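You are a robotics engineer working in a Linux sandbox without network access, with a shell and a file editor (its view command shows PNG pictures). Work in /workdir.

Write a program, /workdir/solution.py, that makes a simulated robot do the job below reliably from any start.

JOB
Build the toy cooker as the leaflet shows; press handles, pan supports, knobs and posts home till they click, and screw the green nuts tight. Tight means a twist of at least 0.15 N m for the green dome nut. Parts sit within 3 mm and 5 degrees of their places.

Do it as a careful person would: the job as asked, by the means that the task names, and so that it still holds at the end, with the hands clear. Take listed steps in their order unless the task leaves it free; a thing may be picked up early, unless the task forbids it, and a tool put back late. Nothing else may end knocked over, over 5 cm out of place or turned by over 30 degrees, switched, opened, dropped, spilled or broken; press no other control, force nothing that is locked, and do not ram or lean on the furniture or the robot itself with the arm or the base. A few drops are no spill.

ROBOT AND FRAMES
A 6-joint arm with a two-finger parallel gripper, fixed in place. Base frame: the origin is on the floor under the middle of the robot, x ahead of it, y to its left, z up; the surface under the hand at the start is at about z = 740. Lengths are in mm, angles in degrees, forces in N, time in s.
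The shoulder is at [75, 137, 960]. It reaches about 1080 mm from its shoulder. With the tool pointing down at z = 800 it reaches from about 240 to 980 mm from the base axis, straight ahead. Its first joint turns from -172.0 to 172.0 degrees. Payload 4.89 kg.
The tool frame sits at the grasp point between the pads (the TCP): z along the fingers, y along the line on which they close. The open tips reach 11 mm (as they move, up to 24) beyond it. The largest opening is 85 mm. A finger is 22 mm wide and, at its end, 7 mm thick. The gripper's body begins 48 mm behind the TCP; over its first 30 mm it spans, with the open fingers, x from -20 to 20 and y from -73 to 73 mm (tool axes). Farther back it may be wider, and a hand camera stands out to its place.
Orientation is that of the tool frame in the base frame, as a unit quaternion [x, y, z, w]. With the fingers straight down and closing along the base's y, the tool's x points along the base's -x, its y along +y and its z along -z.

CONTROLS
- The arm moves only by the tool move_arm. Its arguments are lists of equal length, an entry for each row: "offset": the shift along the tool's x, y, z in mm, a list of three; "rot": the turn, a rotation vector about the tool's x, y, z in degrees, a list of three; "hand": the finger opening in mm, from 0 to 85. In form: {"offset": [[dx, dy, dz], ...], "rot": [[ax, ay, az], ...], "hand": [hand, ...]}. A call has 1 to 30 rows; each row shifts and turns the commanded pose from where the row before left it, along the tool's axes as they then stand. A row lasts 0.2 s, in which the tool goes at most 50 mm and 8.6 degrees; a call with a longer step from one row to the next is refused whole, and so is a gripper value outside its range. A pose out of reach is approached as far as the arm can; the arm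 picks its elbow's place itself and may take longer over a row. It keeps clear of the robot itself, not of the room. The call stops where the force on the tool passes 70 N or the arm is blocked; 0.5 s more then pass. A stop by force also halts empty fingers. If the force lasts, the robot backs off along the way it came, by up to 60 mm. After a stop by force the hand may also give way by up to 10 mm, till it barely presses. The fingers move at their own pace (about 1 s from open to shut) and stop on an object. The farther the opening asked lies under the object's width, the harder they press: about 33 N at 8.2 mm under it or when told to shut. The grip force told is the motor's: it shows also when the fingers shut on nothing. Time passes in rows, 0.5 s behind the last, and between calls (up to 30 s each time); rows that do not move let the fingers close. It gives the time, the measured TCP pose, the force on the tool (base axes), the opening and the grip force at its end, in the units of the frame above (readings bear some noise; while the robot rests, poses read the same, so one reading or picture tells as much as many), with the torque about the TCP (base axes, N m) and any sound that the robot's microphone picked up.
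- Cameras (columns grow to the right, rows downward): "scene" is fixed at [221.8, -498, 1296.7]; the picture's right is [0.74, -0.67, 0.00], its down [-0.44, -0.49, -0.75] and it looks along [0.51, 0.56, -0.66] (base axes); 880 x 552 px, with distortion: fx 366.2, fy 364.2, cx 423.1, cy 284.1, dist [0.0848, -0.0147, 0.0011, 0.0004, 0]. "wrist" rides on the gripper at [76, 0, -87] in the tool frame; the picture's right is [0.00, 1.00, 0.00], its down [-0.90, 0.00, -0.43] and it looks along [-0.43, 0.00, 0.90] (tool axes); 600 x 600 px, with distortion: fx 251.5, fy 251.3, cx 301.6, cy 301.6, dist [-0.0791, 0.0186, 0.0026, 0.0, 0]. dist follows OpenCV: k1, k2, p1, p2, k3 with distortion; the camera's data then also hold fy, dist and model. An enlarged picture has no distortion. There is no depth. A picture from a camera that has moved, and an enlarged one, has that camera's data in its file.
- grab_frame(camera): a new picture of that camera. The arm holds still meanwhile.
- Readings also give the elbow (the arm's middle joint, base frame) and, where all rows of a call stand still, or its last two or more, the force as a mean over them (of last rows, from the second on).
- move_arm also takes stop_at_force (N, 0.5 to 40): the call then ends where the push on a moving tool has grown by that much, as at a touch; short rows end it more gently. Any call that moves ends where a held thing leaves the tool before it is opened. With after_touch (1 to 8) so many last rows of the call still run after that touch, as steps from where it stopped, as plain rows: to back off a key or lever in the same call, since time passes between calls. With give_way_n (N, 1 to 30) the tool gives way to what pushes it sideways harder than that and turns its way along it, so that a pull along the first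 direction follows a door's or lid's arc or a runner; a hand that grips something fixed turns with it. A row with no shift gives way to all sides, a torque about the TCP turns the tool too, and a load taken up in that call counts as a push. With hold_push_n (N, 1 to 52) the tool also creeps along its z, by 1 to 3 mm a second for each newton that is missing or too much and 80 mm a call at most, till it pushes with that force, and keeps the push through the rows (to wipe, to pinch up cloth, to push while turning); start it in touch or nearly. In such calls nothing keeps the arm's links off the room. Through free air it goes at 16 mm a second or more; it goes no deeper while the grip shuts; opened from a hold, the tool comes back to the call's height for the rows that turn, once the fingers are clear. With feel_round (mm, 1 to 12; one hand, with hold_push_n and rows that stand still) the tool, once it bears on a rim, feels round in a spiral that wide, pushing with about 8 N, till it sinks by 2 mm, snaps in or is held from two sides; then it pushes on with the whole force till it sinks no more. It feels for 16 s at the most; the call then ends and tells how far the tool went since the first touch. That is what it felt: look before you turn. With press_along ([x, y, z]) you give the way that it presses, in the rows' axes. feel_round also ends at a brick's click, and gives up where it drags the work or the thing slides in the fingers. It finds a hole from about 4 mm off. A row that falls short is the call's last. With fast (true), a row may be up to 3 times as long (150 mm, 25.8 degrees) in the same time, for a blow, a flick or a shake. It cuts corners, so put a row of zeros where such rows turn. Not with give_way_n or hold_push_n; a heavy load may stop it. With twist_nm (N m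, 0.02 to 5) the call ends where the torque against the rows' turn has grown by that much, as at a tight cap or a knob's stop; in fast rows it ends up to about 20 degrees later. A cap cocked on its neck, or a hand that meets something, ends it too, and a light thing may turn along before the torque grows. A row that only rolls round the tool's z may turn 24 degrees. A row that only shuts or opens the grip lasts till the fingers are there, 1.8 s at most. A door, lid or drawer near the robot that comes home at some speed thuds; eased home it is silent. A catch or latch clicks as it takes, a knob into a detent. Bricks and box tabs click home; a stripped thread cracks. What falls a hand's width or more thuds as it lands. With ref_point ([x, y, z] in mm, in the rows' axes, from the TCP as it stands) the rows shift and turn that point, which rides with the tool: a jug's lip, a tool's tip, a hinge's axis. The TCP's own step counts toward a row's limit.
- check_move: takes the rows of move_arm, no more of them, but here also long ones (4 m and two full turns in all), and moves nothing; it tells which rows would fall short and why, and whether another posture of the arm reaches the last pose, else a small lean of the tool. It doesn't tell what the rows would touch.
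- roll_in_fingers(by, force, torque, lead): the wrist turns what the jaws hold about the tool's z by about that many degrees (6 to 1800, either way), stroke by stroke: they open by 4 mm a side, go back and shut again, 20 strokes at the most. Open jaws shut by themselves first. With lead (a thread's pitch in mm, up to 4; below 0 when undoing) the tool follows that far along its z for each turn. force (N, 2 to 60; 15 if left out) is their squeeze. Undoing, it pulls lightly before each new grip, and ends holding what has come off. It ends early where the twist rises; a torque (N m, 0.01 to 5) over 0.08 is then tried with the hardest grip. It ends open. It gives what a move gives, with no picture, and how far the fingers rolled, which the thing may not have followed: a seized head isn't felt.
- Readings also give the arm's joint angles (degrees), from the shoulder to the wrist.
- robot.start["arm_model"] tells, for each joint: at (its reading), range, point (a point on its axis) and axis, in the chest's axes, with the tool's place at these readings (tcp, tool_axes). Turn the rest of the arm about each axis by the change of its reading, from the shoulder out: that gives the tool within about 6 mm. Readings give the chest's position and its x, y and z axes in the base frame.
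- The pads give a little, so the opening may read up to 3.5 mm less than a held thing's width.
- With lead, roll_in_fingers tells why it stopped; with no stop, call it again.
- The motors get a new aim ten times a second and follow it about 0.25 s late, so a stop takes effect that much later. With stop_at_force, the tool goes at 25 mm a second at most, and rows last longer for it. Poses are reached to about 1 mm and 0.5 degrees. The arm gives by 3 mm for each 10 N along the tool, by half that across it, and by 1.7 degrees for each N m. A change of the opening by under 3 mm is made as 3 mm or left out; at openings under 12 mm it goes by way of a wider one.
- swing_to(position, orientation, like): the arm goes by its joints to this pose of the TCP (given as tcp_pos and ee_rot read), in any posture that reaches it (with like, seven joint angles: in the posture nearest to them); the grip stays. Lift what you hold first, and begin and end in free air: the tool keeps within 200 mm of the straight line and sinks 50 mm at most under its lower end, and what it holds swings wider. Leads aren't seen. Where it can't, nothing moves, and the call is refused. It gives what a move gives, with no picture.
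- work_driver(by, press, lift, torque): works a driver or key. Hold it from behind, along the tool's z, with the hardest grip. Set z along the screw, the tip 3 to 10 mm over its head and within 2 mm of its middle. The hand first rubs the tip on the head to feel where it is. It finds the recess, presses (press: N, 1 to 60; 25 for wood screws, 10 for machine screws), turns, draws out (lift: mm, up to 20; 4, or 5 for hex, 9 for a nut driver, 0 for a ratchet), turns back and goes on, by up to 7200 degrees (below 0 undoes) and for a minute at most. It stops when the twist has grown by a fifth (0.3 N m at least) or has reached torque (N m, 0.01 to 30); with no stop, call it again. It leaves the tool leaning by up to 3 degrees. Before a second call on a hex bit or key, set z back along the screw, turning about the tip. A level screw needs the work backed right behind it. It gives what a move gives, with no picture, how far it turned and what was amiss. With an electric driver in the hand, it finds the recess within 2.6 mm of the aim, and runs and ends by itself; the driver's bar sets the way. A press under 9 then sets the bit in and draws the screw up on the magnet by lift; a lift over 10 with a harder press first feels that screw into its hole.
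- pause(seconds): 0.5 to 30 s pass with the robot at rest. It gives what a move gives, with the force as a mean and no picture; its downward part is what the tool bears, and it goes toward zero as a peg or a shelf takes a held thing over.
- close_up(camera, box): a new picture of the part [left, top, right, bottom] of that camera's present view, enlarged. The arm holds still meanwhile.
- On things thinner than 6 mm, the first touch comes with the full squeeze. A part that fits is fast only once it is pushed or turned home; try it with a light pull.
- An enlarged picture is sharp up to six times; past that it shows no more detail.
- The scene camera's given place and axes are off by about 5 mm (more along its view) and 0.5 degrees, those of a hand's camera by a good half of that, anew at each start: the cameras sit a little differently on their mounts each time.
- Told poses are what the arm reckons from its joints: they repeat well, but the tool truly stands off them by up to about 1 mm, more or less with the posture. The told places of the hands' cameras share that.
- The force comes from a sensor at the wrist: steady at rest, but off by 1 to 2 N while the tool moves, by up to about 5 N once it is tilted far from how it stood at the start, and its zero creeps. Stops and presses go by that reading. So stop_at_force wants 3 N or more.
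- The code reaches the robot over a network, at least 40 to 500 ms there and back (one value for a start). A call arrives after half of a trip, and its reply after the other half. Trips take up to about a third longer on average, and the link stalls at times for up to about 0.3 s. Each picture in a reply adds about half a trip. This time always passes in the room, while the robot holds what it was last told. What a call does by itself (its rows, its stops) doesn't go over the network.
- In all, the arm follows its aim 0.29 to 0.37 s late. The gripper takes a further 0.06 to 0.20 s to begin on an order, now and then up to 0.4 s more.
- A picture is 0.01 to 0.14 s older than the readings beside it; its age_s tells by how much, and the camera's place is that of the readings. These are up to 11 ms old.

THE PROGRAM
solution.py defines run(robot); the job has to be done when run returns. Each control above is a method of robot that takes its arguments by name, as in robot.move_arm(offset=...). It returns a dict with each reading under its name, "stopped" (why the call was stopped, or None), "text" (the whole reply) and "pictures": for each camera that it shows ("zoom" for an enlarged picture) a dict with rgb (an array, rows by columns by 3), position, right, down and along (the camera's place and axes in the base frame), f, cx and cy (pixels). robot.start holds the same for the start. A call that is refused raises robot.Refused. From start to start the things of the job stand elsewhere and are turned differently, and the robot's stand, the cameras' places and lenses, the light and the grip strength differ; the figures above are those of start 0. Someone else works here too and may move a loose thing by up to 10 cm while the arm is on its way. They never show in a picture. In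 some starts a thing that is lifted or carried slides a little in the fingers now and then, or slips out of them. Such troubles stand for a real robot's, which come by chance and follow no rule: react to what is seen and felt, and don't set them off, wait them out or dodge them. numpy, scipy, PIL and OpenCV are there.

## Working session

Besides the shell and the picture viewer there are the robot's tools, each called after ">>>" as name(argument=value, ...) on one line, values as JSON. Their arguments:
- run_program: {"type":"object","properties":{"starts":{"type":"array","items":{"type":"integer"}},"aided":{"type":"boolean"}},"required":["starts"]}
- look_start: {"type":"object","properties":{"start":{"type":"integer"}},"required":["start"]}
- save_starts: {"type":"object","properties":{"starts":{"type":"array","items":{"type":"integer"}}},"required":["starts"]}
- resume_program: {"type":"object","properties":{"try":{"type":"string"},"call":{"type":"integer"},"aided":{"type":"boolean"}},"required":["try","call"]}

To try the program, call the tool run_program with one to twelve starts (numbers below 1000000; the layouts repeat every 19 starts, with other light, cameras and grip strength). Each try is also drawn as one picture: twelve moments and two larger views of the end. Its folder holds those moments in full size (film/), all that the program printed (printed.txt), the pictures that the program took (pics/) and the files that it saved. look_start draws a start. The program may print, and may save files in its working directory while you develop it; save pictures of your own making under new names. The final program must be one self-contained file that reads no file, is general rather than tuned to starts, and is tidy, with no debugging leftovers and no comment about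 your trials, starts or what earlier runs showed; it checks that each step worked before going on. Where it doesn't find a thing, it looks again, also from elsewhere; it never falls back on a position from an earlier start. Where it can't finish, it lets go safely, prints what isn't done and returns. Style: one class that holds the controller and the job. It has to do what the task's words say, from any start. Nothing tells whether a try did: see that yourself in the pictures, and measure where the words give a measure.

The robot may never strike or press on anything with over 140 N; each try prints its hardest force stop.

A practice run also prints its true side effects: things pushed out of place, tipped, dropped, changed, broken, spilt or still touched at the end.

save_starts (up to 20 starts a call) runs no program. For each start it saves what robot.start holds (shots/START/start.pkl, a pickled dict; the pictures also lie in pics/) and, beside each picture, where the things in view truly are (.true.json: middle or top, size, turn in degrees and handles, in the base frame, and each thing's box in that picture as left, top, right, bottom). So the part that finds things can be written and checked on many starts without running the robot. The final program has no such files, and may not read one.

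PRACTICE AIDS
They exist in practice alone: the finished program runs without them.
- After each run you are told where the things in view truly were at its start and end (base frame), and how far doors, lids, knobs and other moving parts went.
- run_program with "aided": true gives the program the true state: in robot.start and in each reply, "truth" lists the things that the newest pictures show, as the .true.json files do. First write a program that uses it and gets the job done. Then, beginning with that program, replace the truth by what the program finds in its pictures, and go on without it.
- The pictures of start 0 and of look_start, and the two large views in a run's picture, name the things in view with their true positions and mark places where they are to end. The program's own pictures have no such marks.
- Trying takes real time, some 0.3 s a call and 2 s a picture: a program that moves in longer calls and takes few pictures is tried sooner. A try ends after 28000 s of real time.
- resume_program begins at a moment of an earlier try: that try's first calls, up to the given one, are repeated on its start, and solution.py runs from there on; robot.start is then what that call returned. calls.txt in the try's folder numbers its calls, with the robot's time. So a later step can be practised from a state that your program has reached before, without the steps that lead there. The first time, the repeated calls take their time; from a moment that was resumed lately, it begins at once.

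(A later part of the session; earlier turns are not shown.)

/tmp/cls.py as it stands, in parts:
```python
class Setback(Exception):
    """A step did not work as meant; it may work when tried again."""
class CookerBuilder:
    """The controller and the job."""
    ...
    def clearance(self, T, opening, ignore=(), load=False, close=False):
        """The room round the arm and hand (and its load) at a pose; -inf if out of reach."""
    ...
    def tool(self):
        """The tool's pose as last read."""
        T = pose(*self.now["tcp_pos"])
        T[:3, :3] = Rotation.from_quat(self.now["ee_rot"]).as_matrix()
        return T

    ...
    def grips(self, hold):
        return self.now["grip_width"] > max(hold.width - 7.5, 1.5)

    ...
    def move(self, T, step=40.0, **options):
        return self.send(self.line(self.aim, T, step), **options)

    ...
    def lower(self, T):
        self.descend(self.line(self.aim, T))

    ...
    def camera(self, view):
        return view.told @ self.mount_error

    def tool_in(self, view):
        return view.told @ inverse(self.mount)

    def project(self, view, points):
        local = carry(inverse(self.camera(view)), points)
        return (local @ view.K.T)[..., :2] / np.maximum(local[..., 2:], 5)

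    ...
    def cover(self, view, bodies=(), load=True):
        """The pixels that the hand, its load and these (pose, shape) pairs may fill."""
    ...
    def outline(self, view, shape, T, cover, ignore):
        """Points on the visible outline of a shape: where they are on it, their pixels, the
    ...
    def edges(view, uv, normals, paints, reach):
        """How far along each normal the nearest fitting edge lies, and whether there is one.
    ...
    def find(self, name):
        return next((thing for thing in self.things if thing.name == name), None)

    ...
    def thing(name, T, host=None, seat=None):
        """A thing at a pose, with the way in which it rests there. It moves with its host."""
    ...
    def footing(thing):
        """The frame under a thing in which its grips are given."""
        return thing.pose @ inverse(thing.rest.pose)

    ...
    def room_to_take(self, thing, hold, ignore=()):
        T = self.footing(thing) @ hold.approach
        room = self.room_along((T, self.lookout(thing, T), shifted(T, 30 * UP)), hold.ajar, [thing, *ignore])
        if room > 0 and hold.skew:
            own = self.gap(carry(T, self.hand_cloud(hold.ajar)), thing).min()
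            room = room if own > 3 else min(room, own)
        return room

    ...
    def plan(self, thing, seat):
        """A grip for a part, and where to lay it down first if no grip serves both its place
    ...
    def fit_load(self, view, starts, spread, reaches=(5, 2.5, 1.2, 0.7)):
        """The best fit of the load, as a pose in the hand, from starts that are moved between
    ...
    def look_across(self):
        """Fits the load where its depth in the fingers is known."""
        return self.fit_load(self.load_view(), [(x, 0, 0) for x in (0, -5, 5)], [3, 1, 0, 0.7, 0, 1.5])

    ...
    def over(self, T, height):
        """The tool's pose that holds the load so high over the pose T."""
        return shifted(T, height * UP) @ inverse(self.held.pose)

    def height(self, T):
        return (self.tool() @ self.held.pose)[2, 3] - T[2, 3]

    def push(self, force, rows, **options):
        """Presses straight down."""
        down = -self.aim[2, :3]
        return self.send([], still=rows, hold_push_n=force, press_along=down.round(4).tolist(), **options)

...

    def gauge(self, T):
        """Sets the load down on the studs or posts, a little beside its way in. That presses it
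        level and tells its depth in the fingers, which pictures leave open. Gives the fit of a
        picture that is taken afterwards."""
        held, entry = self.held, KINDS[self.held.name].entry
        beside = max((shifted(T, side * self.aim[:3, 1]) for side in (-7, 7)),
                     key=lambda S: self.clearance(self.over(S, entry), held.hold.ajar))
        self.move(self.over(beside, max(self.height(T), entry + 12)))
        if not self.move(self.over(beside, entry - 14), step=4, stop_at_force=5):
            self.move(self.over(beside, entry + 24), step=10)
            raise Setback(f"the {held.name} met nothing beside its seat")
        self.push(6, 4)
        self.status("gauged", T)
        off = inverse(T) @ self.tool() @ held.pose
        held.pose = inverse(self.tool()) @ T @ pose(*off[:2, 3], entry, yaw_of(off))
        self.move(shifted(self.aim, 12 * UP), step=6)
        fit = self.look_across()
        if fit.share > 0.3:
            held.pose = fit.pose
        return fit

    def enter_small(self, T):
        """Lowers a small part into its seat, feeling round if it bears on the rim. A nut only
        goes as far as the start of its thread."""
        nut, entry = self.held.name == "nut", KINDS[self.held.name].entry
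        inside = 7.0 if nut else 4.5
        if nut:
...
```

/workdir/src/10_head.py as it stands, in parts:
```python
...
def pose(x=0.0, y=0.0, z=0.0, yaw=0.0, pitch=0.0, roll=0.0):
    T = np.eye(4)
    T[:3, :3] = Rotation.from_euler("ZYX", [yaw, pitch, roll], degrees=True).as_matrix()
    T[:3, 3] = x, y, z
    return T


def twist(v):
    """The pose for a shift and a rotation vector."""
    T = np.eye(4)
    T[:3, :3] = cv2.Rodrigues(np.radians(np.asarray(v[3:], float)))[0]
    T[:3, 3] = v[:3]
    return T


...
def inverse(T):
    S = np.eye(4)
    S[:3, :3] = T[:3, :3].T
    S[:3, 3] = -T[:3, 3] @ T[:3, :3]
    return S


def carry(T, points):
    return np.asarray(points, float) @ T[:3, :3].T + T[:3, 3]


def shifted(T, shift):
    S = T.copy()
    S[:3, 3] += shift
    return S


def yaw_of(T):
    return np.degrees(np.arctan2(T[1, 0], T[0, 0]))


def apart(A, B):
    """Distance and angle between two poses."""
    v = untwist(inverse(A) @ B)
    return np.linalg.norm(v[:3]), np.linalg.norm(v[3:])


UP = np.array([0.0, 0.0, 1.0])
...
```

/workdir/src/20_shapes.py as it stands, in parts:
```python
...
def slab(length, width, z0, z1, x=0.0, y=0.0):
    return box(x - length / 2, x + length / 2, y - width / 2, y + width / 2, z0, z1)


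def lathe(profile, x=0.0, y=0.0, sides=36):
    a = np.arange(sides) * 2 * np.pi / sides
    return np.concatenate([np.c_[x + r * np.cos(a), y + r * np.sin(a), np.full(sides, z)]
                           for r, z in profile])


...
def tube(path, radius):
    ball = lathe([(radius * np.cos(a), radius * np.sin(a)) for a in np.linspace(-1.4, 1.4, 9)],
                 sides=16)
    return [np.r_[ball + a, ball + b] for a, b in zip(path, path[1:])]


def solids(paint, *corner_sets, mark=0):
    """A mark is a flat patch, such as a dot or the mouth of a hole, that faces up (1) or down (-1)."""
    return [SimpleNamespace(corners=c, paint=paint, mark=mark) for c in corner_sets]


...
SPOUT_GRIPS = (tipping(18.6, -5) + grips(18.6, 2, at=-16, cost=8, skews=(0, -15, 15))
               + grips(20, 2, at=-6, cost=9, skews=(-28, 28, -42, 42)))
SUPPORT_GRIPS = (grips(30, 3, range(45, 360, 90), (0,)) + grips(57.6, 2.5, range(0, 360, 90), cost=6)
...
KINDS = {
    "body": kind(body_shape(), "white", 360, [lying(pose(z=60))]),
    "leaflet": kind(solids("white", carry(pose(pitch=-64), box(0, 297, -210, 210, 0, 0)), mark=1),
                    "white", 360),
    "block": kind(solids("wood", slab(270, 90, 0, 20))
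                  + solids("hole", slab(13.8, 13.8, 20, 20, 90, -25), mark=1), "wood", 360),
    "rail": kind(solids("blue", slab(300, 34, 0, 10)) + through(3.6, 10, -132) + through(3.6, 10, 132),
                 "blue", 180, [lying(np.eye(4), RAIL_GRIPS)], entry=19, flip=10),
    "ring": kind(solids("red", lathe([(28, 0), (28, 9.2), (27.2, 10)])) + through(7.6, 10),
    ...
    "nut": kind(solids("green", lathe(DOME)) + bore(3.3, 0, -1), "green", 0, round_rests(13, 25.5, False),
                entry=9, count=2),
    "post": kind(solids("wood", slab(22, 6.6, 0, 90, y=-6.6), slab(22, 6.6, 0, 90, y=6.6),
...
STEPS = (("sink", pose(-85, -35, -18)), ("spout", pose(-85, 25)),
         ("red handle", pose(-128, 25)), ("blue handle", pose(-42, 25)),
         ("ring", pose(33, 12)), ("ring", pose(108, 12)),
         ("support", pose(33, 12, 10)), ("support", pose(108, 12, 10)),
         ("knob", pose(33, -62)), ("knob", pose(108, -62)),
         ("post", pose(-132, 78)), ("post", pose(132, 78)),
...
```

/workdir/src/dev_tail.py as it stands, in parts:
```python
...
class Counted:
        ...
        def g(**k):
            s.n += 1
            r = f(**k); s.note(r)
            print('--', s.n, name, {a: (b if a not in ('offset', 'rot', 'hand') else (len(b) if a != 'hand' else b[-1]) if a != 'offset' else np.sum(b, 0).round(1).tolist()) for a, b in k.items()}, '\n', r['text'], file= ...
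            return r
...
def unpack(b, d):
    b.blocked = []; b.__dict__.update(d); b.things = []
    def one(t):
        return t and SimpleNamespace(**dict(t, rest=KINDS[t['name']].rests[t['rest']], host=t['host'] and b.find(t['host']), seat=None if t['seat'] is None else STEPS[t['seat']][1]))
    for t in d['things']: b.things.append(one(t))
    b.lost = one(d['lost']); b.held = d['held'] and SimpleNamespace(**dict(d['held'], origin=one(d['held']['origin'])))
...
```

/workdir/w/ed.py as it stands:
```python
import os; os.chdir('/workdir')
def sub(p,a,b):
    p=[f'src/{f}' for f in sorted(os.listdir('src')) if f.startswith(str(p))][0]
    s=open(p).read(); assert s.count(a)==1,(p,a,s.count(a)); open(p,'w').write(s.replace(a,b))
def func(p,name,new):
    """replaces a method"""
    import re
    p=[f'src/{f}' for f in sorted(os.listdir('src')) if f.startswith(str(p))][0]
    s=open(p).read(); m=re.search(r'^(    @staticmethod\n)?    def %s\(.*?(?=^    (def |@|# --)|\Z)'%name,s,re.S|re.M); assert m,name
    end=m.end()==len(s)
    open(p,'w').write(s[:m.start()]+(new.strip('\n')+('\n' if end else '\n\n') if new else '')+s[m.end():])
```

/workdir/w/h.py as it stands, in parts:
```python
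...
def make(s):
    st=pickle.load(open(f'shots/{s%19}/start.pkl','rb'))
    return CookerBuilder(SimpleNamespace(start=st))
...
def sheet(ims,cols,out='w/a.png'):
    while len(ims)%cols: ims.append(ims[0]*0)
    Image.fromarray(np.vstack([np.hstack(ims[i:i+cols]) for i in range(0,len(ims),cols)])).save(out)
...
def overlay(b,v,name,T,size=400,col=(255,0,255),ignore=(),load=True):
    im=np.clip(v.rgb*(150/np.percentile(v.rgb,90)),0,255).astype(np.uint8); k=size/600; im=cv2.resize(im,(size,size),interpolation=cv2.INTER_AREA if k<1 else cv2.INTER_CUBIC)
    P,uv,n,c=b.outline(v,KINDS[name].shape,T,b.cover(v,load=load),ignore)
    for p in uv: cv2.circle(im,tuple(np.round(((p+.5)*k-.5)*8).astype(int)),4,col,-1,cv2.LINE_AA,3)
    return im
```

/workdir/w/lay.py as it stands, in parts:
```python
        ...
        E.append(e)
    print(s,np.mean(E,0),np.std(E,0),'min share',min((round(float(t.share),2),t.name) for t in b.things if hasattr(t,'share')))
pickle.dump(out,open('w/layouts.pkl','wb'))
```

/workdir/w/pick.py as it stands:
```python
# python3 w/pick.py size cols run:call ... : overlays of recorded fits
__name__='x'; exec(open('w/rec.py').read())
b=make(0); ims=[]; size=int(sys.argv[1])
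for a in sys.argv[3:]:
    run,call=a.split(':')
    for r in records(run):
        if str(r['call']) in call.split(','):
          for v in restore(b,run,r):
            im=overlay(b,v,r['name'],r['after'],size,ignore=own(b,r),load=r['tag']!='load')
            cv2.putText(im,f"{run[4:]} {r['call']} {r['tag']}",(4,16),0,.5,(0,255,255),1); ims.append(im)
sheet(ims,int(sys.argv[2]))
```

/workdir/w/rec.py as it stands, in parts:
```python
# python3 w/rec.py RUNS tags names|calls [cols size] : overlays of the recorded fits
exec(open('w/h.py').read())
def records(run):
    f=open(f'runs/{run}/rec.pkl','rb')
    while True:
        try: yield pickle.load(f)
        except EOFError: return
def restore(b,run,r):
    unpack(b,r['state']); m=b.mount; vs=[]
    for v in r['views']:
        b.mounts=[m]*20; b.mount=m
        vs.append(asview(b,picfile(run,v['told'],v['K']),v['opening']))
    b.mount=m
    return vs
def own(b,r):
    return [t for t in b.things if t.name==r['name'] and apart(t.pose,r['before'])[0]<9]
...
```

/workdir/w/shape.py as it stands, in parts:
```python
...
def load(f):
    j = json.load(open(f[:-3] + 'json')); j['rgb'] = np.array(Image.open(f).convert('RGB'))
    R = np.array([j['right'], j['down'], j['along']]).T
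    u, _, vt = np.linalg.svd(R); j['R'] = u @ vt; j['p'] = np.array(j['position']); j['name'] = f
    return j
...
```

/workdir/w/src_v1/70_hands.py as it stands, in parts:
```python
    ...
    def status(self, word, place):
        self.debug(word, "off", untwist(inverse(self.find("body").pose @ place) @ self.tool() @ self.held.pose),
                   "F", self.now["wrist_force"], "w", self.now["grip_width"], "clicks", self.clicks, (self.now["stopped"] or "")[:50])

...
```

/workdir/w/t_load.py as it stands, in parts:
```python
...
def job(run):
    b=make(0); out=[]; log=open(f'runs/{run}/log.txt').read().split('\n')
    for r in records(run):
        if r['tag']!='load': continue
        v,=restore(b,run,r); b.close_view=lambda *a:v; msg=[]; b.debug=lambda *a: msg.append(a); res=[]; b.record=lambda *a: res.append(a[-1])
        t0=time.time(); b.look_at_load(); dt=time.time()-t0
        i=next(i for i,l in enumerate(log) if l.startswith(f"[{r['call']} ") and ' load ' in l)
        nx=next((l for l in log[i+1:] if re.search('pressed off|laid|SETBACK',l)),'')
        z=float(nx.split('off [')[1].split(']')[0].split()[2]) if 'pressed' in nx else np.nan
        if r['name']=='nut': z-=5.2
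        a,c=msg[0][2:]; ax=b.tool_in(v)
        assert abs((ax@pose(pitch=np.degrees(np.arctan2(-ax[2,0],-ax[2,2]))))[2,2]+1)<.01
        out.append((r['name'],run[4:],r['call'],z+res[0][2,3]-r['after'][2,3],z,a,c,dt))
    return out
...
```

```bash
cd /workdir && python3 - <<'E'
exec(open('/workdir/w/ed.py').read())
sub(20,'grips(20, 2, at=-6, cost=9, skews=(-28, 28, -42, 42)))','grips(20, 3, at=-6, cost=9, skews=(-28, 28, -40, 40, -47, 47, -54, 54)))')
sub(20,'entry=19, flip=10','entry=18, flip=10')
sub(20,'entry=9, count=2','entry=8, count=2')
func(70,'gauge','''
    def gauge(self, T):
        """Sets the load down beside its way in: on the studs or, the panel, on the body. That
        presses it level and tells its depth in the fingers, which pictures leave open. Gives the
        fit of a picture that is taken afterwards."""
        held, entry = self.held, KINDS[self.held.name].entry
        if held.name == "panel":
            beside, level = shifted(T, -24 * self.find("body").pose[:3, 1]), 0.0
        else:
            beside, level = max((shifted(T, side * self.aim[:3, 1]) for side in (-7, 7)),
                                key=lambda S: self.clearance(self.over(S, entry), held.hold.ajar)), entry
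        self.move(self.over(beside, max(self.height(T), entry + 12)))
        self.lower(self.over(beside, level + 22))
        if not self.move(self.over(beside, level - 14), step=4, stop_at_force=5):
            self.move(self.over(beside, entry + 24), step=10)
            raise Setback(f"the {held.name} met nothing beside its seat")
        self.push(6, 4)
        self.status("gauged", T)
        off = inverse(T) @ self.tool() @ held.pose
        held.pose = inverse(self.tool()) @ T @ pose(*off[:2, 3], level, yaw_of(off))
        self.move(shifted(self.aim, (entry + 12 - level) * UP), step=20)
        fit = self.look_across()
        if fit.share > 0.3:
            held.pose = fit.pose
        return fit
''')
E
cat > w/t_dbg3.py <<'E'
exec(open('w/h.py').read())
b=make(54); unpack(b,pickle.load(open('runs/019_start54/state_50.pkl','rb')))
t=b.find('spout'); P=t.pose.copy(); rng=np.random.default_rng(0)
for k in range(12):
    v=rng.normal(size=3)*[2.5,2.5,4]; t.pose=shifted(pose(yaw=v[2])@shifted(P,-P[:3,3]),P[:3,3]+[v[0],v[1],0])
    p=b.plan(t,STEPS[1][1]); print(v, p and (p.hold.lean,p.hold.skew,round(float(b.room_to_take(t,p.hold)),1)))
E
python3 w/t_dbg3.py; grep -h "grip spout" runs/01[0-9]_start{16,35}/log.txt | cut -c1-120;  sed -n '/===== 1 spout/,/===== 2/p' runs/019_start48/log.txt | cut -c1-170
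```

```text
[ 0.31 -0.33  2.56] (-28, 47, 14.1)
[ 0.26 -1.34  1.45] (-28, 47, 13.4)
[ 3.26  2.37 -2.81] None
[-3.16 -1.56  0.17] (-28, 47, 10.6)
[-5.81 -0.55 -4.98] None
[-1.83 -1.36 -1.27] (-28, 47, 6.6)
[ 1.03  2.61 -0.51] (-28, 47, 4.4)
[ 3.42 -1.66  1.41] None
[ 2.26  0.24 -2.97] None
[-2.3  -1.14  0.88] (-28, 47, 12.0)
[-2.52 -0.52 -0.64] (-28, 47, 7.5)
[1.35 0.54 1.42] (-28, 47, 11.4)
[48 103] grip spout lean 28 off [ 0.35 -0.    0.29] width 18.7 force 37.1 [1.2, 1.0, 2.8]
[46 127] ===== 1 spout
[49 139] look spout [ 1.74 -0.78 -0.   -0.   -0.   -2.4 ] share 0.62 154 336
[53 150] grip spout lean 0 skew 0 off [ 0.14 -0.   -0.94] width 20.3 force 25.8 [0.8, -0.1, 0.2]
[57 159] load spout [ 0.9  0.2  0.3 -1.4  1.8 -0.5] 0.65 125 313
[57 159] load spout [ 1.2  0.  -0.4 -1.7  2.8 -1. ] 0.71 143 315
[59 166] laid -1.6987136131477882 stopped in row 10: the force on the tool changed by as much as was asked; the commanded pose now lies on the row's line, as far along as
[64 184] look spout [-0.07 -0.42 -0.    0.   -0.   -0.25] share 0.63 120 248
[68 195] grip spout lean 45 skew 0.0 off [-0.07 -0.   -0.12] width 18.8 force 26.1 [0.9, -1.7, 2.1]
[72 207] load spout [-0.6  0.3 -0.7  0.2  0.2  1.3] 0.63 80 196
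[72 207] load spout [-1.5  0.6 -0.6  0.9  1.7  1.4] 0.74 134 206
[73 207] body [0.67 0.14 0.16 0.   0.   0.12] share 0.98
[75 214] above off [ 0.21  0.16 18.76  0.09 -0.16 -0.06] F [-1.8, 1.4, -2.4] M [-0.35, -0.11, 0.23] w 18.8 clicks 0 
[76 216] down off [ 0.21  0.16 15.16  0.09 -0.16 -0.06] F [-1.7, 1.5, -1.5] M [-0.36, -0.13, 0.26] w 18.8 clicks 0 stopped in row 4: the force on
[77 218] pushed off [-0.56  0.57 14.81  0.1  -0.6  -0.24] F [-4.6, 2.4, 8.7] M [-0.56, 0.11, 0.09] w 18.8 clicks 0 
[78 235] felt off [-4.28 -1.87 10.52 -0.15 -0.32  4.05] F [-5.4, 3.1, 5.8] M [-0.42, 0.03, 0.15] w 18.8 clicks 0 
[79 238] SETBACK the spout did not go into its seat
[81 240] load spout [-0.  -0.2 -0.6 -0.1 -0.1 -0.5] 0.46 -2 200
[81 240] load spout [ 0.7  0.  -5.9  0.2 -0.1 -0.5] 0.65 96 182
[82 240] body [-0.07  0.12 -0.03  0.    0.    0.  ] share 0.97
[83 245] above off [-0.34 -0.15 19.   -0.03 -0.04 -0.09] F [-1.4, 0.8, -3.1] M [-0.36, -0.06, 0.17] w 18.8 clicks 0 
[84 247] down off [-0.14  0.11 16.02  0.04 -0.11 -0.05] F [-1.4, 1.3, -1.8] M [-0.32, -0.12, 0.22] w 18.8 clicks 0 stopped in row 4: the force on
[85 249] pushed off [-0.54  0.34 15.84  0.05 -0.47 -0.05] F [-3.8, 2.6, 7.8] M [-0.44, -0.03, 0.16] w 18.8 clicks 0 
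[86 258] felt off [ 1.87 -2.22 14.58  1.16 -0.59  2.73] F [-1.8, 1.7, -2.2] M [-0.4, -0.19, 0.28] w 19.2 clicks 0 stopped in row 4: it sank and 
[87 260] SETBACK the spout did not go into its seat
[90 271] load spout [-1.3 -0.2  0.4  0.3 -0.4  2.1] 0.59 59 179
[90 271] load spout [  0.6  -0.4   2.7   0.7 -11.5   1.7] 0.71 88 174
[92 278] laid -0.041273557242902825 stopped in row 11: the force on the tool changed by as much as was asked; the commanded pose now lies on the row's line, as far along 
[108 316] locate body [0.76, 0.26] [([719.6, -104.4], -97.9, 0.84, 1077), ([719.6, -104.4], -97.9, 0.84, 1076), ([719.6, -104.5], 82.1, 0.43, -261)]
[108 316] locate leaflet [0.87, 0.36] [([994.9, -144.7], 2.2, 0.85, 285), ([994.9, -144.7], 2.2, 0.85, 285)]
[108 316] locate block [0.76, 0.27] [([774.8, -341.5], -2.0, 0.97, 420), ([774.8, -341.5], 178.0, 0.8, 37), ([774.8, -341.5], -2.0, 0.97, 425)]
[108 316] shows rail 0.96 21380
[108 316] shows ring 0.89 3280
[108 316] shows ring 0.87 2792
[108 316] shows support 0.59 1097
[108 316] shows support 0.71 1846
[108 316] shows knob 0.84 1053
[108 316] shows knob 0.79 625
[108 316] shows red handle 0.88 1270
[108 316] shows blue handle 0.9 698
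[108 316] shows nut 0.88 746
[108 316] shows nut 0.88 1541
[108 316] shows spout 0.73 1654
[111 334] look spout [ 1.71  0.25 -0.    0.    0.    2.65] share 0.70 150 254
[115 345] grip spout lean 45 skew 0.0 off [-0.3  -0.    0.64] width 18.8 force 24.3 [0.6, -2.1, 2.9]
[119 355] load spout [-0.5  0.1 -1.5 -1.8 -0.9  1.2] 0.61 79 189
[119 355] load spout [-1.6  0.7 -1.5 -0.5  1.4  0.9] 0.73 130 204
[120 355] body [ 0.46  0.75 -0.01  0.    0.    0.12] share 0.98
[122 361] above off [-0.46  0.12 19.64  0.2   0.18 -0.03] F [-2.2, 0.8, -2.6] M [-0.3, -0.13, 0.26] w 18.8 clicks 0 
[123 363] down off [-0.27 -0.   14.01  0.27  0.25 -0.  ] F [-1.1, 1.5, -3.0] M [-0.41, -0.02, 0.16] w 18.8 clicks 0 stopped in row 4: the force on
[124 366] pushed off [ 0.28  0.55 -1.62  0.14 -0.47 -0.07] F [-2.1, -0.2, 11.9] M [-0.55, -0.04, 0.15] w 18.8 clicks 0 
[125 368] pressed off [ 0.21  0.45 -1.59  0.1  -0.29  0.  ] F [-0.9, -0.3, 6.6] M [-0.49, -0.1, 0.18] w 18.8 clicks 0 
[129 376] sits spout [0.09 1.25 0.65] share 0.65 131 313
[129 376] ===== 2 red handle
```

```bash
cd /workdir && python3 w/pick.py 500 3 019_start48:72,119 019_start45:`grep "load spout" runs/019_start45/log.txt | tail -1 | sed 's/\[\([0-9]*\).*/\1/'`; for d in runs/016_* runs/018_* runs/019_*; do echo -n "${d:5} "; sed -n '/===== 1 spout/,/===== 2/p' $d/log.txt | grep -E "^\[[0-9 ]+\] (down|pushed|felt|grip spout)" | sed 's/.*grip spout lean \([-0-9]*\).*/[] L[\1]/' | awk -F'[][]' '{split($4,a," "); printf "%s(%s) ", substr($3,2,1), (a[3]==""?a[1]:a[3])}'; echo; done
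```

```text
016_start0 L(58) d(14.4) p(14.33) f(-2.12) 
016_start1 L(0) L(45) d(14.74) p(1.85) 
016_start17 L(45) d(-0.69) 
016_start2 L(45) d(14.11) p(13.84) f(-0.66) 
016_start4 L(0) L(45) d(13.5) p(2.4) 
016_start8 L(42) L(45) d(13.08) p(-0.87) 
018_start22 L(0) L(45) d(-0.45) 
018_start24 L(45) d(16.03) p(15.97) f(-0.29) 
018_start25 L(0) L(45) d(-0.56) 
018_start26 L(-36) L(-45) d(16.15) p(3.1) 
018_start28 L(45) d(-0.82) 
018_start29 L(0) L(45) d(13.23) p(-1.05) 
018_start30 L(0) L(45) d(-1.01) 
018_start31 L(0) L(-36) d(11.26) p(11.06) f(-3.57) 
018_start32 L(0) L(-45) d(9.42) p(6.28) f(-2.88) 
018_start33 L(-12) L(45) d(-1.08) 
018_start34 L(0) L(-36) d(11.24) p(8.68) f(-3.51) 
018_start35 
019_start39 L(0) L(45) d(14.92) p(2.78) 
019_start40 L(45) d(13.37) p(-0.63) 
019_start41 L(0) L(45) d(13.53) p(-1.21) 
019_start42 L(0) L(45) d(14.65) p(8.55) f(-1.32) 
019_start43 L(45) d(13.65) p(-0.5) 
019_start45 L(0) L(52) d(-0.34) 
019_start46 L(-34) L(45) d(14.22) p(4.38) 
019_start48 L(0) L(45) d(15.16) p(14.81) f(10.52) d(16.02) p(15.84) f(14.58) L(45) d(14.01) p(-1.62) 
019_start51 L(0) L(-45) d(17.11) p(17.12) f(2.09) 
019_start54 
019_start55 L(45) d(-0.85) 
019_start56 L(-28) L(45) d(14.71) p(2.94) 
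```

View /workdir/w/a.png

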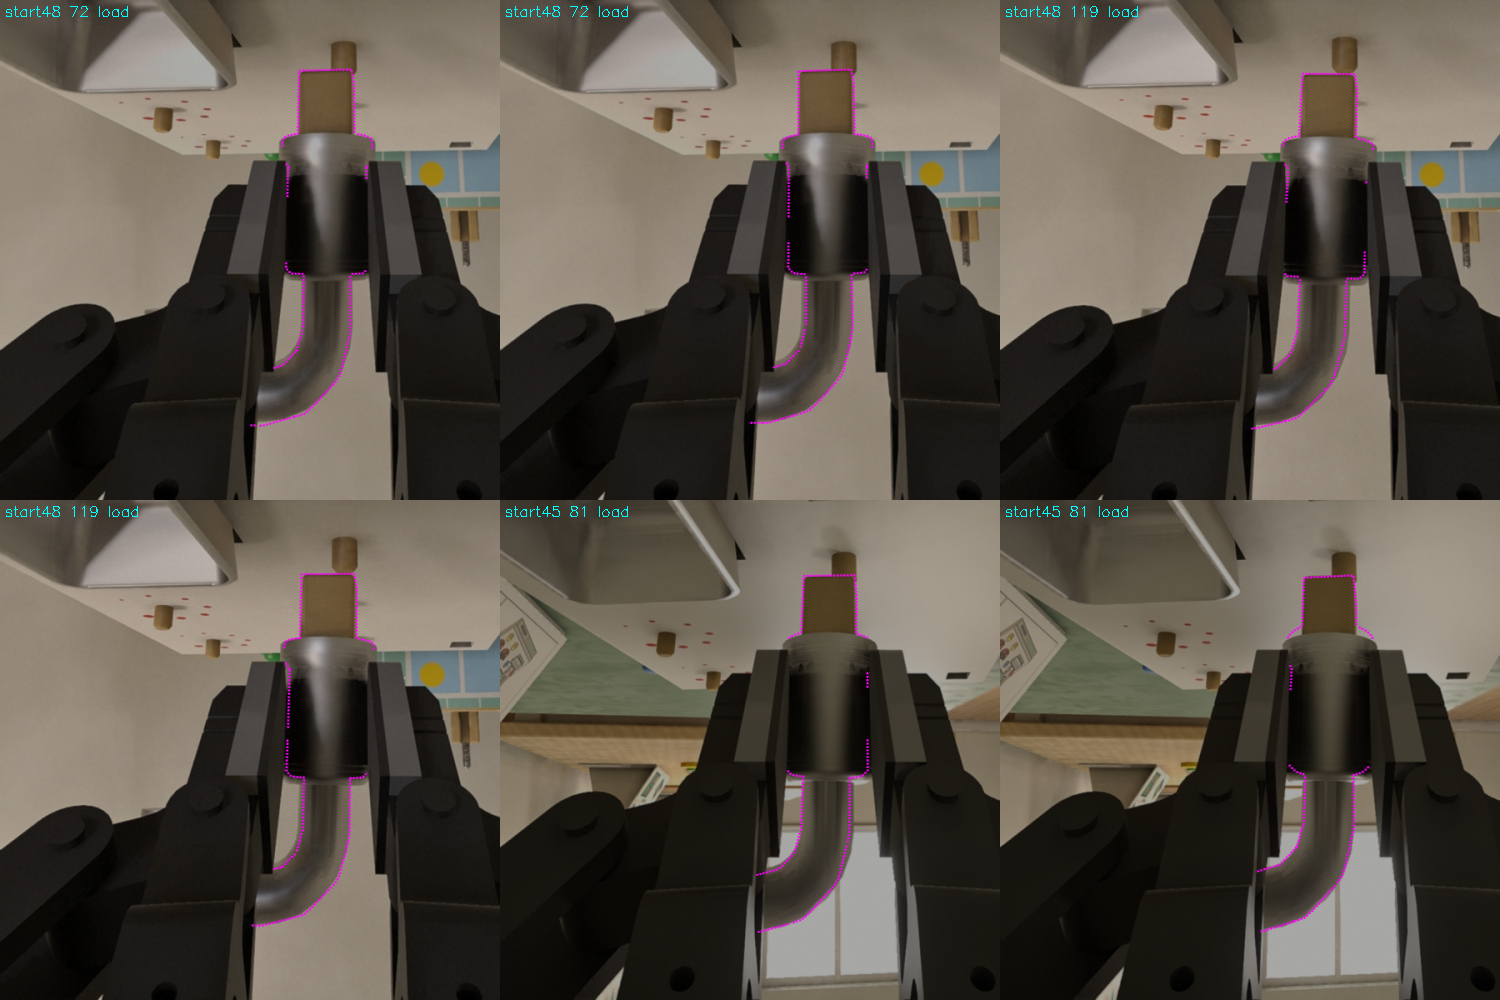

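```bash
cd /workdir && cat w/rec.py | head -30; cat > w/t_spout.py <<'E'
__name__='x'; exec(open('w/rec.py').read())
b=make(0); CookerBuilder.debug=lambda *a: None
names='pw pl fr fh fh2 br bh bb tr z1 r1 flat r2 orad oz0 oz1 z0 pitch roll'.split()
p0=np.array([11.9,15,10.2,4,6,8.8,29,1,5,40.5,13.3,13,8,4.9,37.3,46,10.8,-4.2,6.])
def shape(p):
    pw,pl,fr,fh,fh2,br,bh,bb,tr,z1,r1,flat,r2,orad,oz0,oz1=p[:16]
    q=np.linspace(0,np.pi/2,4)
    path=np.array([(0,0,bh)]+[(0,-r1*(1-np.cos(a)),z1+r1*np.sin(a)) for a in q]+[(0,-r1-flat-r2*np.sin(a),z1+r1-r2+r2*np.cos(a)) for a in q])
    return (solids("wood",slab(pw,pw,-pl,0))+solids("steel",lathe([(fr,0),(fr,fh),(br,fh2)]),lathe([(br,0),(br,bh-bb),(br-bb,bh)]),lathe([(orad,oz0),(orad,oz1)],y=-r1-flat-r2),*tube(path,tr)))
items=[]
for run in sorted(os.listdir('runs')):
    if run[:3] not in('016','018','019'): continue
    for r in records(run):
        if r['name']=='spout' and r['tag'] in('look','built'):
            v=restore(b,run,r)[0]
            items.append(SimpleNamespace(v=v,T=r['after'],err=b.mount_error,tag=r['tag'],mount=b.mount,run=run))
print(len(items)); b.things=[]
p=p0.copy()
for it in range(5):
    KINDS['spout'].shape=shape(p); rows=[]; rhs=[]; shares=[]
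    for x in items:
        b.mount_error,b.mount=x.err,x.mount
        f=b.fit([x.v],'spout',x.T,[2,2,.3,1.5,1.5,3] if x.tag=='look' else [.5,.5,.5,.5,.5,2],(1.5,1.0)); x.T=f.pose; shares.append(f.share)
        if f.share<.45: continue
        S=shape(p); P,uv,n,c=b.outline(x.v,S,x.T,b.cover(x.v),())
        scale=x.v.K[0,0]/np.median(carry(inverse(b.camera(x.v))@x.T,P)[:,2])
        off,good=b.edges(x.v,uv,n,c,1.5*scale)
        def sd(S):
            d=[]
            for s in S:
                h=cv2.convexHull(b.project(x.v,carry(x.T,s.corners)).astype(np.float32))[:,0].astype(float); e=np.roll(h,-1,0)-h; nn=e[:,::-1]*[1,-1]/(np.linalg.norm(e,axis=1,keepdims=True)+1e-9)
                d.append((uv@nn.T-(h*nn).sum(1)).max(1))
            return np.min(d,0)
        d0=sd(S); J=np.array([-(sd(shape(p+.1*np.eye(len(p))[i]))-d0)/.1 for i in range(16)]).T/scale
        Jp=np.array([((b.project(x.v,carry(twist(.01*np.eye(6)[i]*0)@shifted(twist(.01*np.eye(6)[i])@shifted(x.T,-x.T[:3,3]),x.T[:3,3]),P))-uv)*n).sum(1)/.01 for i in (0,1,5)]).T/scale
        y=off/scale; w=good/(1+(y/.6)**2); J,Jp,y=J*w[:,None],Jp*w[:,None],y*w
        Q=np.linalg.qr(Jp)[0]; rows.append(J-Q@(Q.T@J)); rhs.append(y-Q@(Q.T@y))
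    A,y=np.concatenate(rows),np.concatenate(rhs); d=np.linalg.solve(A.T@A+5*np.eye(16),A.T@y); p[:16]+=d
    print(it,np.mean(shares).round(3),y.std().round(3),{k:round(float(v),2) for k,v in zip(names,p[:16])},flush=True)
for x in items[:14]:
    if x.tag=='look':
        t=b.thing('spout',x.T); F=b.footing(t); print(F[2,3].round(1),np.degrees(F[2,:2]).round(1),end='; ')
ims=[]
for x in items[3:40:6]:
    b.mount_error,b.mount=x.err,x.mount; ims.append(overlay(b,x.v,'spout',x.T,450))
sheet(ims[:6],3)
E
sed -i '1a import os' w/t_spout.py; python3 w/t_spout.py
```

```text
# python3 w/rec.py RUNS tags names|calls [cols size] : overlays of the recorded fits
exec(open('w/h.py').read())
def records(run):
    f=open(f'runs/{run}/rec.pkl','rb')
    while True:
        try: yield pickle.load(f)
        except EOFError: return
def restore(b,run,r):
    unpack(b,r['state']); m=b.mount; vs=[]
    for v in r['views']:
        b.mounts=[m]*20; b.mount=m
        vs.append(asview(b,picfile(run,v['told'],v['K']),v['opening']))
    b.mount=m
    return vs
def own(b,r):
    return [t for t in b.things if t.name==r['name'] and apart(t.pose,r['before'])[0]<9]
if __name__=='__main__':
    b=make(0); ims=[]; size=int(sys.argv[5]) if len(sys.argv)>5 else 400
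    for run in sys.argv[1].split(','):
      for r in records(run):
        if (sys.argv[2]=='all' or r['tag'] in sys.argv[2].split(',')) and (sys.argv[3]=='all' or r['name'].split()[-1] in sys.argv[3].split(',') or str(r['call']) in sys.argv[3].split(',')):
          for v in restore(b,run,r):
            im=overlay(b,v,r['name'],r['after'],size,ignore=own(b,r),load=r['tag']!='load')
            cv2.putText(im,f"{run[4:]} {r['call']} {r['tag']}",(4,16),0,.5,(0,255,255),1); ims.append(im)
    print(len(ims)); cols=int(sys.argv[4]) if len(sys.argv)>4 else 4
    sheet(ims[:cols*(1500//size)],cols)
93
0 0.701 0.206 {'pw': 11.74, 'pl': 14.83, 'fr': 10.17, 'fh': 4.16, 'fh2': 5.87, 'br': 8.8, 'bh': 28.96, 'bb': 0.95, 'tr': 5.03, 'z1': 40.69, 'r1': 13.13, 'flat': 13.22, 'r2': 7.95, 'orad': 4.91, 'oz0': 37.37, 'oz1': 45.99}
1 0.717 0.204 {'pw': 11.69, 'pl': 14.69, 'fr': 10.16, 'fh': 4.29, 'fh2': 5.69, 'br': 8.8, 'bh': 28.93, 'bb': 0.95, 'tr': 5.06, 'z1': 40.84, 'r1': 13.01, 'flat': 13.35, 'r2': 7.92, 'orad': 4.92, 'oz0': 37.45, 'oz1': 45.99}
2 0.716 0.204 {'pw': 11.67, 'pl': 14.57, 'fr': 10.15, 'fh': 4.38, 'fh2': 5.53, 'br': 8.81, 'bh': 28.92, 'bb': 0.96, 'tr': 5.08, 'z1': 40.98, 'r1': 12.91, 'flat': 13.45, 'r2': 7.88, 'orad': 4.95, 'oz0': 37.55, 'oz1': 45.99}
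3 0.72 0.204 {'pw': 11.65, 'pl': 14.45, 'fr': 10.14, 'fh': 4.47, 'fh2': 5.42, 'br': 8.82, 'bh': 28.93, 'bb': 0.97, 'tr': 5.11, 'z1': 41.12, 'r1': 12.83, 'flat': 13.54, 'r2': 7.82, 'orad': 4.99, 'oz0': 37.69, 'oz1': 45.99}
4 0.711 0.203 {'pw': 11.63, 'pl': 14.32, 'fr': 10.13, 'fh': 4.56, 'fh2': 5.38, 'br': 8.83, 'bh': 28.96, 'bb': 0.98, 'tr': 5.14, 'z1': 41.27, 'r1': 12.75, 'flat': 13.62, 'r2': 7.73, 'orad': 5.05, 'oz0': 37.84, 'oz1': 45.99}
740.3 [-1.  -0.8]; 740.3 [-1.7 -0.5]; 740.3 [-1.8 -0.6]; 740.4 [-0.7 -0.6]; 739.1 [-1.3 -0. ]; 740.2 [0.1 0.7]; 739.5 [-0.2  0.5]; 739.6 [0.1 0.2]; 740.6 [-1.5  0. ]; 
```

View /workdir/w/a.png

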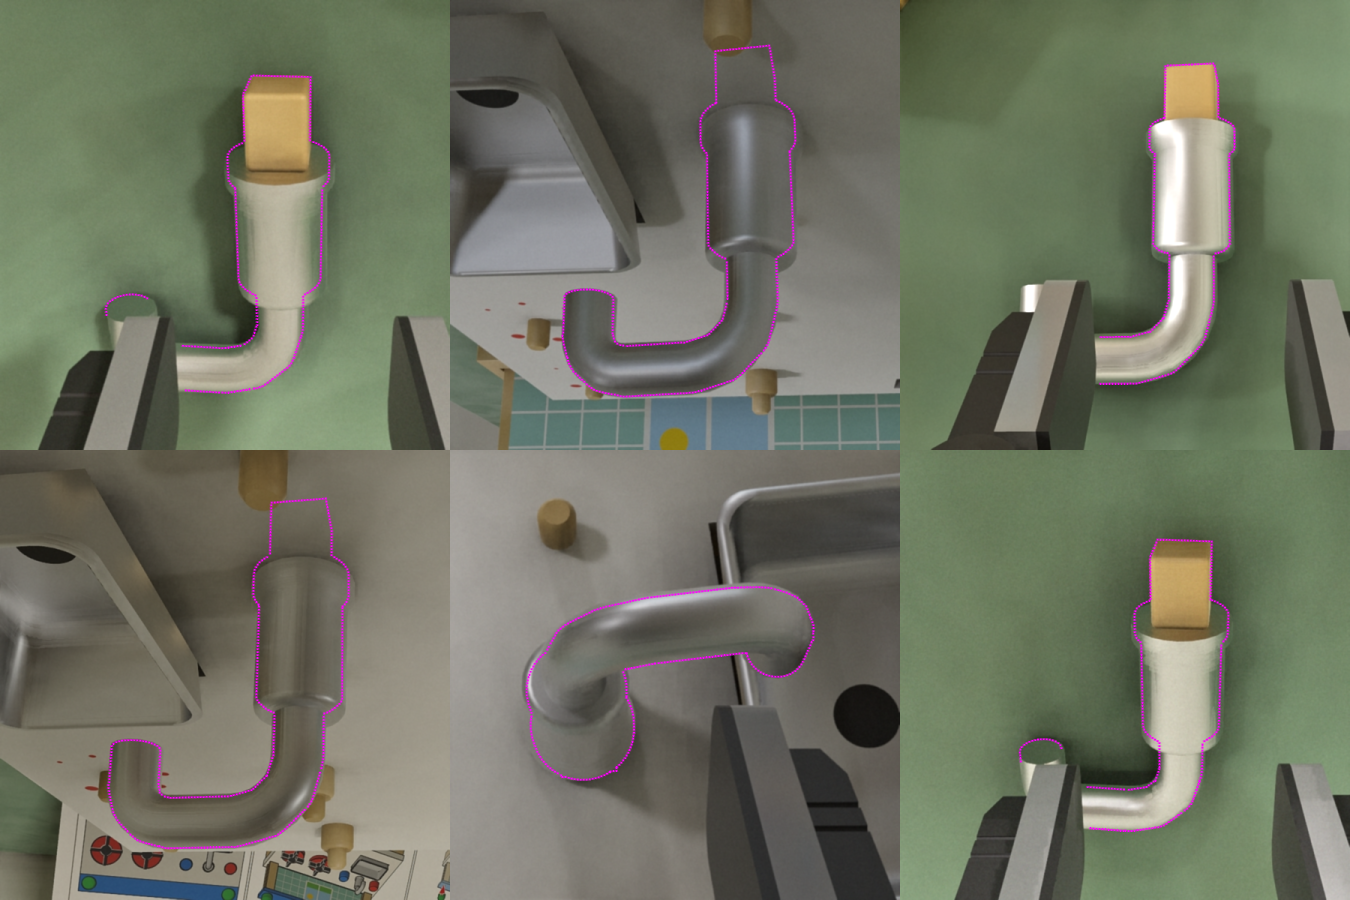

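```bash
cd /workdir && cat > w/t_spout2.py <<'E'
import os,re
__name__='x'; exec(open('w/rec.py').read())
s=open('w/t_spout.py').read(); exec(s[s.index('names='):s.index('items=[]')])
b=make(0); CookerBuilder.debug=lambda *a: None
items=[]
for run in sorted(os.listdir('runs')):
    if run[:3] not in('014','015','016','018','019') or not os.path.exists(f'runs/{run}/rec.pkl'): continue
    L=open(f'runs/{run}/log.txt').read(); L=L[L.find('===== 1 spout'):L.find('===== 2')]
    m=re.findall(r'\[(\d+) \d+\] pressed off \[(.*?)\]',L)
    if not m or 'SETBACK' in L: continue
    call,off=int(m[-1][0]),np.array(m[-1][1].split(),float)
    try:
        rs=[r for r in records(run) if r['name']=='spout' and r['tag']=='load' and r['call']<call]; rs=[r for r in rs if r['call']==rs[-1]['call']]
        v=restore(b,run,rs[0])[0]
    except Exception as e: continue
    tool=b.tool_in(v); prior=b.held.pose.copy(); hold=b.held.hold
    nxt=[r for r in records(run) if r['tag']=='body' and r['call']>rs[0]['call']][0]
    used=nxt['state']['held']['pose']
    items.append(SimpleNamespace(run=run,v=v,err=b.mount_error,mount=b.mount,prior=prior,held=b.held,true=used@inverse(twist(off*[1,1,1,0,0,0])),felt='felt' in L,used=used))
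b.things=[]
def show(tag,poses):
    E=np.array([carry(inverse(x.true)@P,[0,0,-15])+[0,0,15] for x,P in zip(items,poses)]); k=np.array([x.held.hold.lean>0 for x in items])
    sg=np.array([np.sign((inverse(x.true))[0,0]) for x in items]); E[:,0]*=sg
    print(tag,'lean+ mean',E[k].mean(0),'sd',E[k].std(0),'lean-',E[~k].mean(0),'sd',E[~k].std(0),flush=True); return E
print(len(items)); show('prior',[x.prior for x in items]); E=show('used',[x.used for x in items])
if len(sys.argv)>1:
    for x,e in zip(items,E): print(x.run,x.held.hold.lean,x.felt,e,carry(inverse(x.true)@x.prior,[0,0,-15])+[0,0,15])
for tag,ch in (('old',{}),('A',dict(fr=11,br=9.5,bh=30,pw=12)),('B',dict(fr=10.9,br=9.4,bh=30.5,pw=11.8,fh=4,fh2=6,z1=41,r1=13,flat=13.3)),('C',dict(fr=10.6,br=9.2,bh=30,pw=11.8,z1=41,r1=13,flat=13.3))):
    p=p0.copy()
    for k,v in ch.items(): p[names.index(k)]=v
    KINDS['spout'].shape=shape(p); A=[];B=[];sh=[]
    for x in items:
        b.mount_error,b.mount,b.held=x.err,x.mount,x.held; x.held.pose=x.prior; x.v.load=x.held
        f=b.fit_load(x.v,[(0,0,0)],[1.5,1,1.5,3,3,3],(3,1.5,.7)); g=b.fit_load(x.v,[(0,0,0)],[.4,1,1.5,3,3,3],(3,1.5,.7)); A.append(f.pose); B.append(g.pose); sh.append(f.share)
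    print(tag,'share',np.mean(sh).round(2)); show(' free',A); show(' tight',B)
E
python3 w/t_spout2.py v
```

```text
24
prior lean+ mean [ 0.59 -0.04 -1.36] sd [0.53 0.43 1.07] lean- [-0.18  0.12 -4.59] sd [1.1  1.21 0.42]
used lean+ mean [ 0.04  0.21 -0.77] sd [0.9  0.34 0.48] lean- [-0.3  -0.36 -0.97] sd [0.79 1.08 2.9 ]
016_start0 58 True [-2.61  0.95 -2.19] [ 0.1  -0.09 -3.85]
016_start17 45 False [ 0.21  0.44 -0.67] [-0.5   0.54 -0.92]
016_start2 45 True [ 0.59 -0.11 -0.62] [ 0.18 -0.28 -0.13]
016_start4 45 False [-0.26  0.08 -0.94] [-1.13 -0.35 -2.  ]
018_start22 45 False [-0.21  0.05 -0.5 ] [-0.38 -0.47 -1.66]
018_start24 45 True [ 2.73  0.43 -0.32] [-1.32 -0.48  1.56]
018_start25 45 False [-0.33 -0.35 -0.51] [ 0.51 -0.31 -0.09]
018_start26 -45 False [0.01 0.49 3.01] [ 0.75  1.4  -4.41]
018_start28 45 False [ 0.07 -0.08 -0.76] [-1.04  0.02 -1.22]
018_start29 45 False [-0.12  0.37 -1.15] [-0.46  0.41 -1.46]
018_start31 -36 True [ 0.36 -1.53 -3.57] [-0.29 -0.63 -5.31]
018_start32 -45 True [ 0.59 -0.98 -2.93] [ 1.34 -1.5  -4.31]
018_start33 45 False [-0.35  0.16 -0.99] [-0.21  0.42 -1.07]
018_start34 -36 True [-1.43  1.32 -3.45] [-1.15  1.62 -4.79]
019_start39 45 False [ 0.34 -0.3  -0.59] [-0.74  0.02 -1.66]
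019_start40 45 False [ 0.26  0.75 -0.9 ] [-0.69  0.85 -1.62]
019_start41 45 False [-0.22  0.48 -1.21] [-0.42  0.12 -1.89]
019_start42 45 True [ 0.17  0.33 -1.32] [-1.23  0.   -2.53]
019_start43 45 False [-0.14 -0.18 -0.48] [-0.32 -1.01 -1.35]
019_start45 52 False [ 0.04  0.07 -0.46] [-1.69 -0.42 -2.48]
019_start46 45 False [0.08 0.3  0.16] [-0.9  -0.26 -1.18]
019_start51 -45 True [-1.04 -1.1   2.11] [-1.56 -0.31 -4.15]
019_start55 45 False [ 0.44  0.58 -0.89] [-0.39  0.31 -1.21]
019_start56 45 False [ 0.15  0.07 -0.27] [-0.56  0.12 -1.03]
old share 0.68
 free lean+ mean [ 0.06  0.22 -0.75] sd [0.87 0.36 0.46] lean- [-0.24  0.15 -3.33] sd [0.85 1.44 0.22]
 tight lean+ mean [ 0.41  0.3  -0.7 ] sd [0.57 0.4  0.45] lean- [-0.22 -0.05 -2.89] sd [1.01 1.24 0.5 ]
A share 0.75
 free lean+ mean [ 0.19  0.29 -0.7 ] sd [0.95 0.37 0.68] lean- [ 0.52  0.25 -3.02] sd [0.76 1.01 0.38]
 tight lean+ mean [ 0.48  0.35 -0.67] sd [0.67 0.43 0.63] lean- [ 0.21  0.06 -2.13] sd [0.88 1.16 0.73]
B share 0.73
 free lean+ mean [ 0.2   0.22 -0.87] sd [0.94 0.35 0.61] lean- [ 0.44  0.29 -3.19] sd [0.73 1.04 0.33]
 tight lean+ mean [ 0.45  0.3  -0.82] sd [0.65 0.42 0.62] lean- [ 0.25  0.18 -2.38] sd [0.84 1.13 0.82]
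C share 0.7
 free lean+ mean [ 0.35  0.27 -0.76] sd [1.06 0.34 0.66] lean- [ 0.08  0.2  -3.08] sd [0.72 1.18 0.27]
 tight lean+ mean [ 0.59  0.32 -0.65] sd [0.73 0.39 0.61] lean- [ 0.02  0.22 -2.43] sd [0.79 1.05 0.77]
```

```bash
cd /workdir && cat > w/t_spout3.py <<'E'
import os
__name__='x'; exec(open('w/rec.py').read())
s=open('w/t_spout.py').read(); exec(s[s.index('names='):s.index('items=[]')])
b=make(0); CookerBuilder.debug=lambda *a: None
out={}
for run in sorted(os.listdir('runs')):
    if run[:3] not in('018','019'): continue
    for r in records(run):
        if r['name']=='spout' and r['tag'] in('look','built'):
            v=restore(b,run,r)[0]; res=[]
            for ch in ({},dict(fr=11,br=9.5,bh=30,pw=11.8),dict(fr=10.8,br=9.3,bh=30,pw=11.8,z1=41,r1=13,flat=13.3)):
                p=p0.copy()
                for k,x in ch.items(): p[names.index(k)]=x
                KINDS['spout'].shape=shape(p)
                f=b.fit([v],'spout',r['before'],[4,4,0,0,0,5],(5,2.5,1.2,.8),own(b,r)) if r['tag']=='look' else b.fit([v],'spout',r['before'],[.7,.7,2,2,2,2],(3,1.5,.8),own(b,r))
                res.append([f.share,f.worth/f.points,*apart(f.pose,r['after'])])
            out.setdefault(r['tag'],[]).append(res)
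for k,v in out.items(): v=np.array(v); print(k,len(v),'mean\n',v.mean(0),'\nmin share',v[...,0].min(0),np.percentile(v[...,0],10,axis=0))
E
python3 w/t_spout3.py
```

```text
look 54 mean
 [[0.64 0.45 0.17 0.12]
 [0.57 0.26 0.57 0.5 ]
 [0.6  0.32 0.52 0.41]] 
min share [0.31 0.35 0.39] [0.42 0.47 0.44]
built 22 mean
 [[0.69 0.53 0.   0.  ]
 [0.76 0.7  0.91 1.19]
 [0.74 0.7  0.66 0.84]] 
min share [0.57 0.55 0.57] [0.59 0.63 0.63]
```

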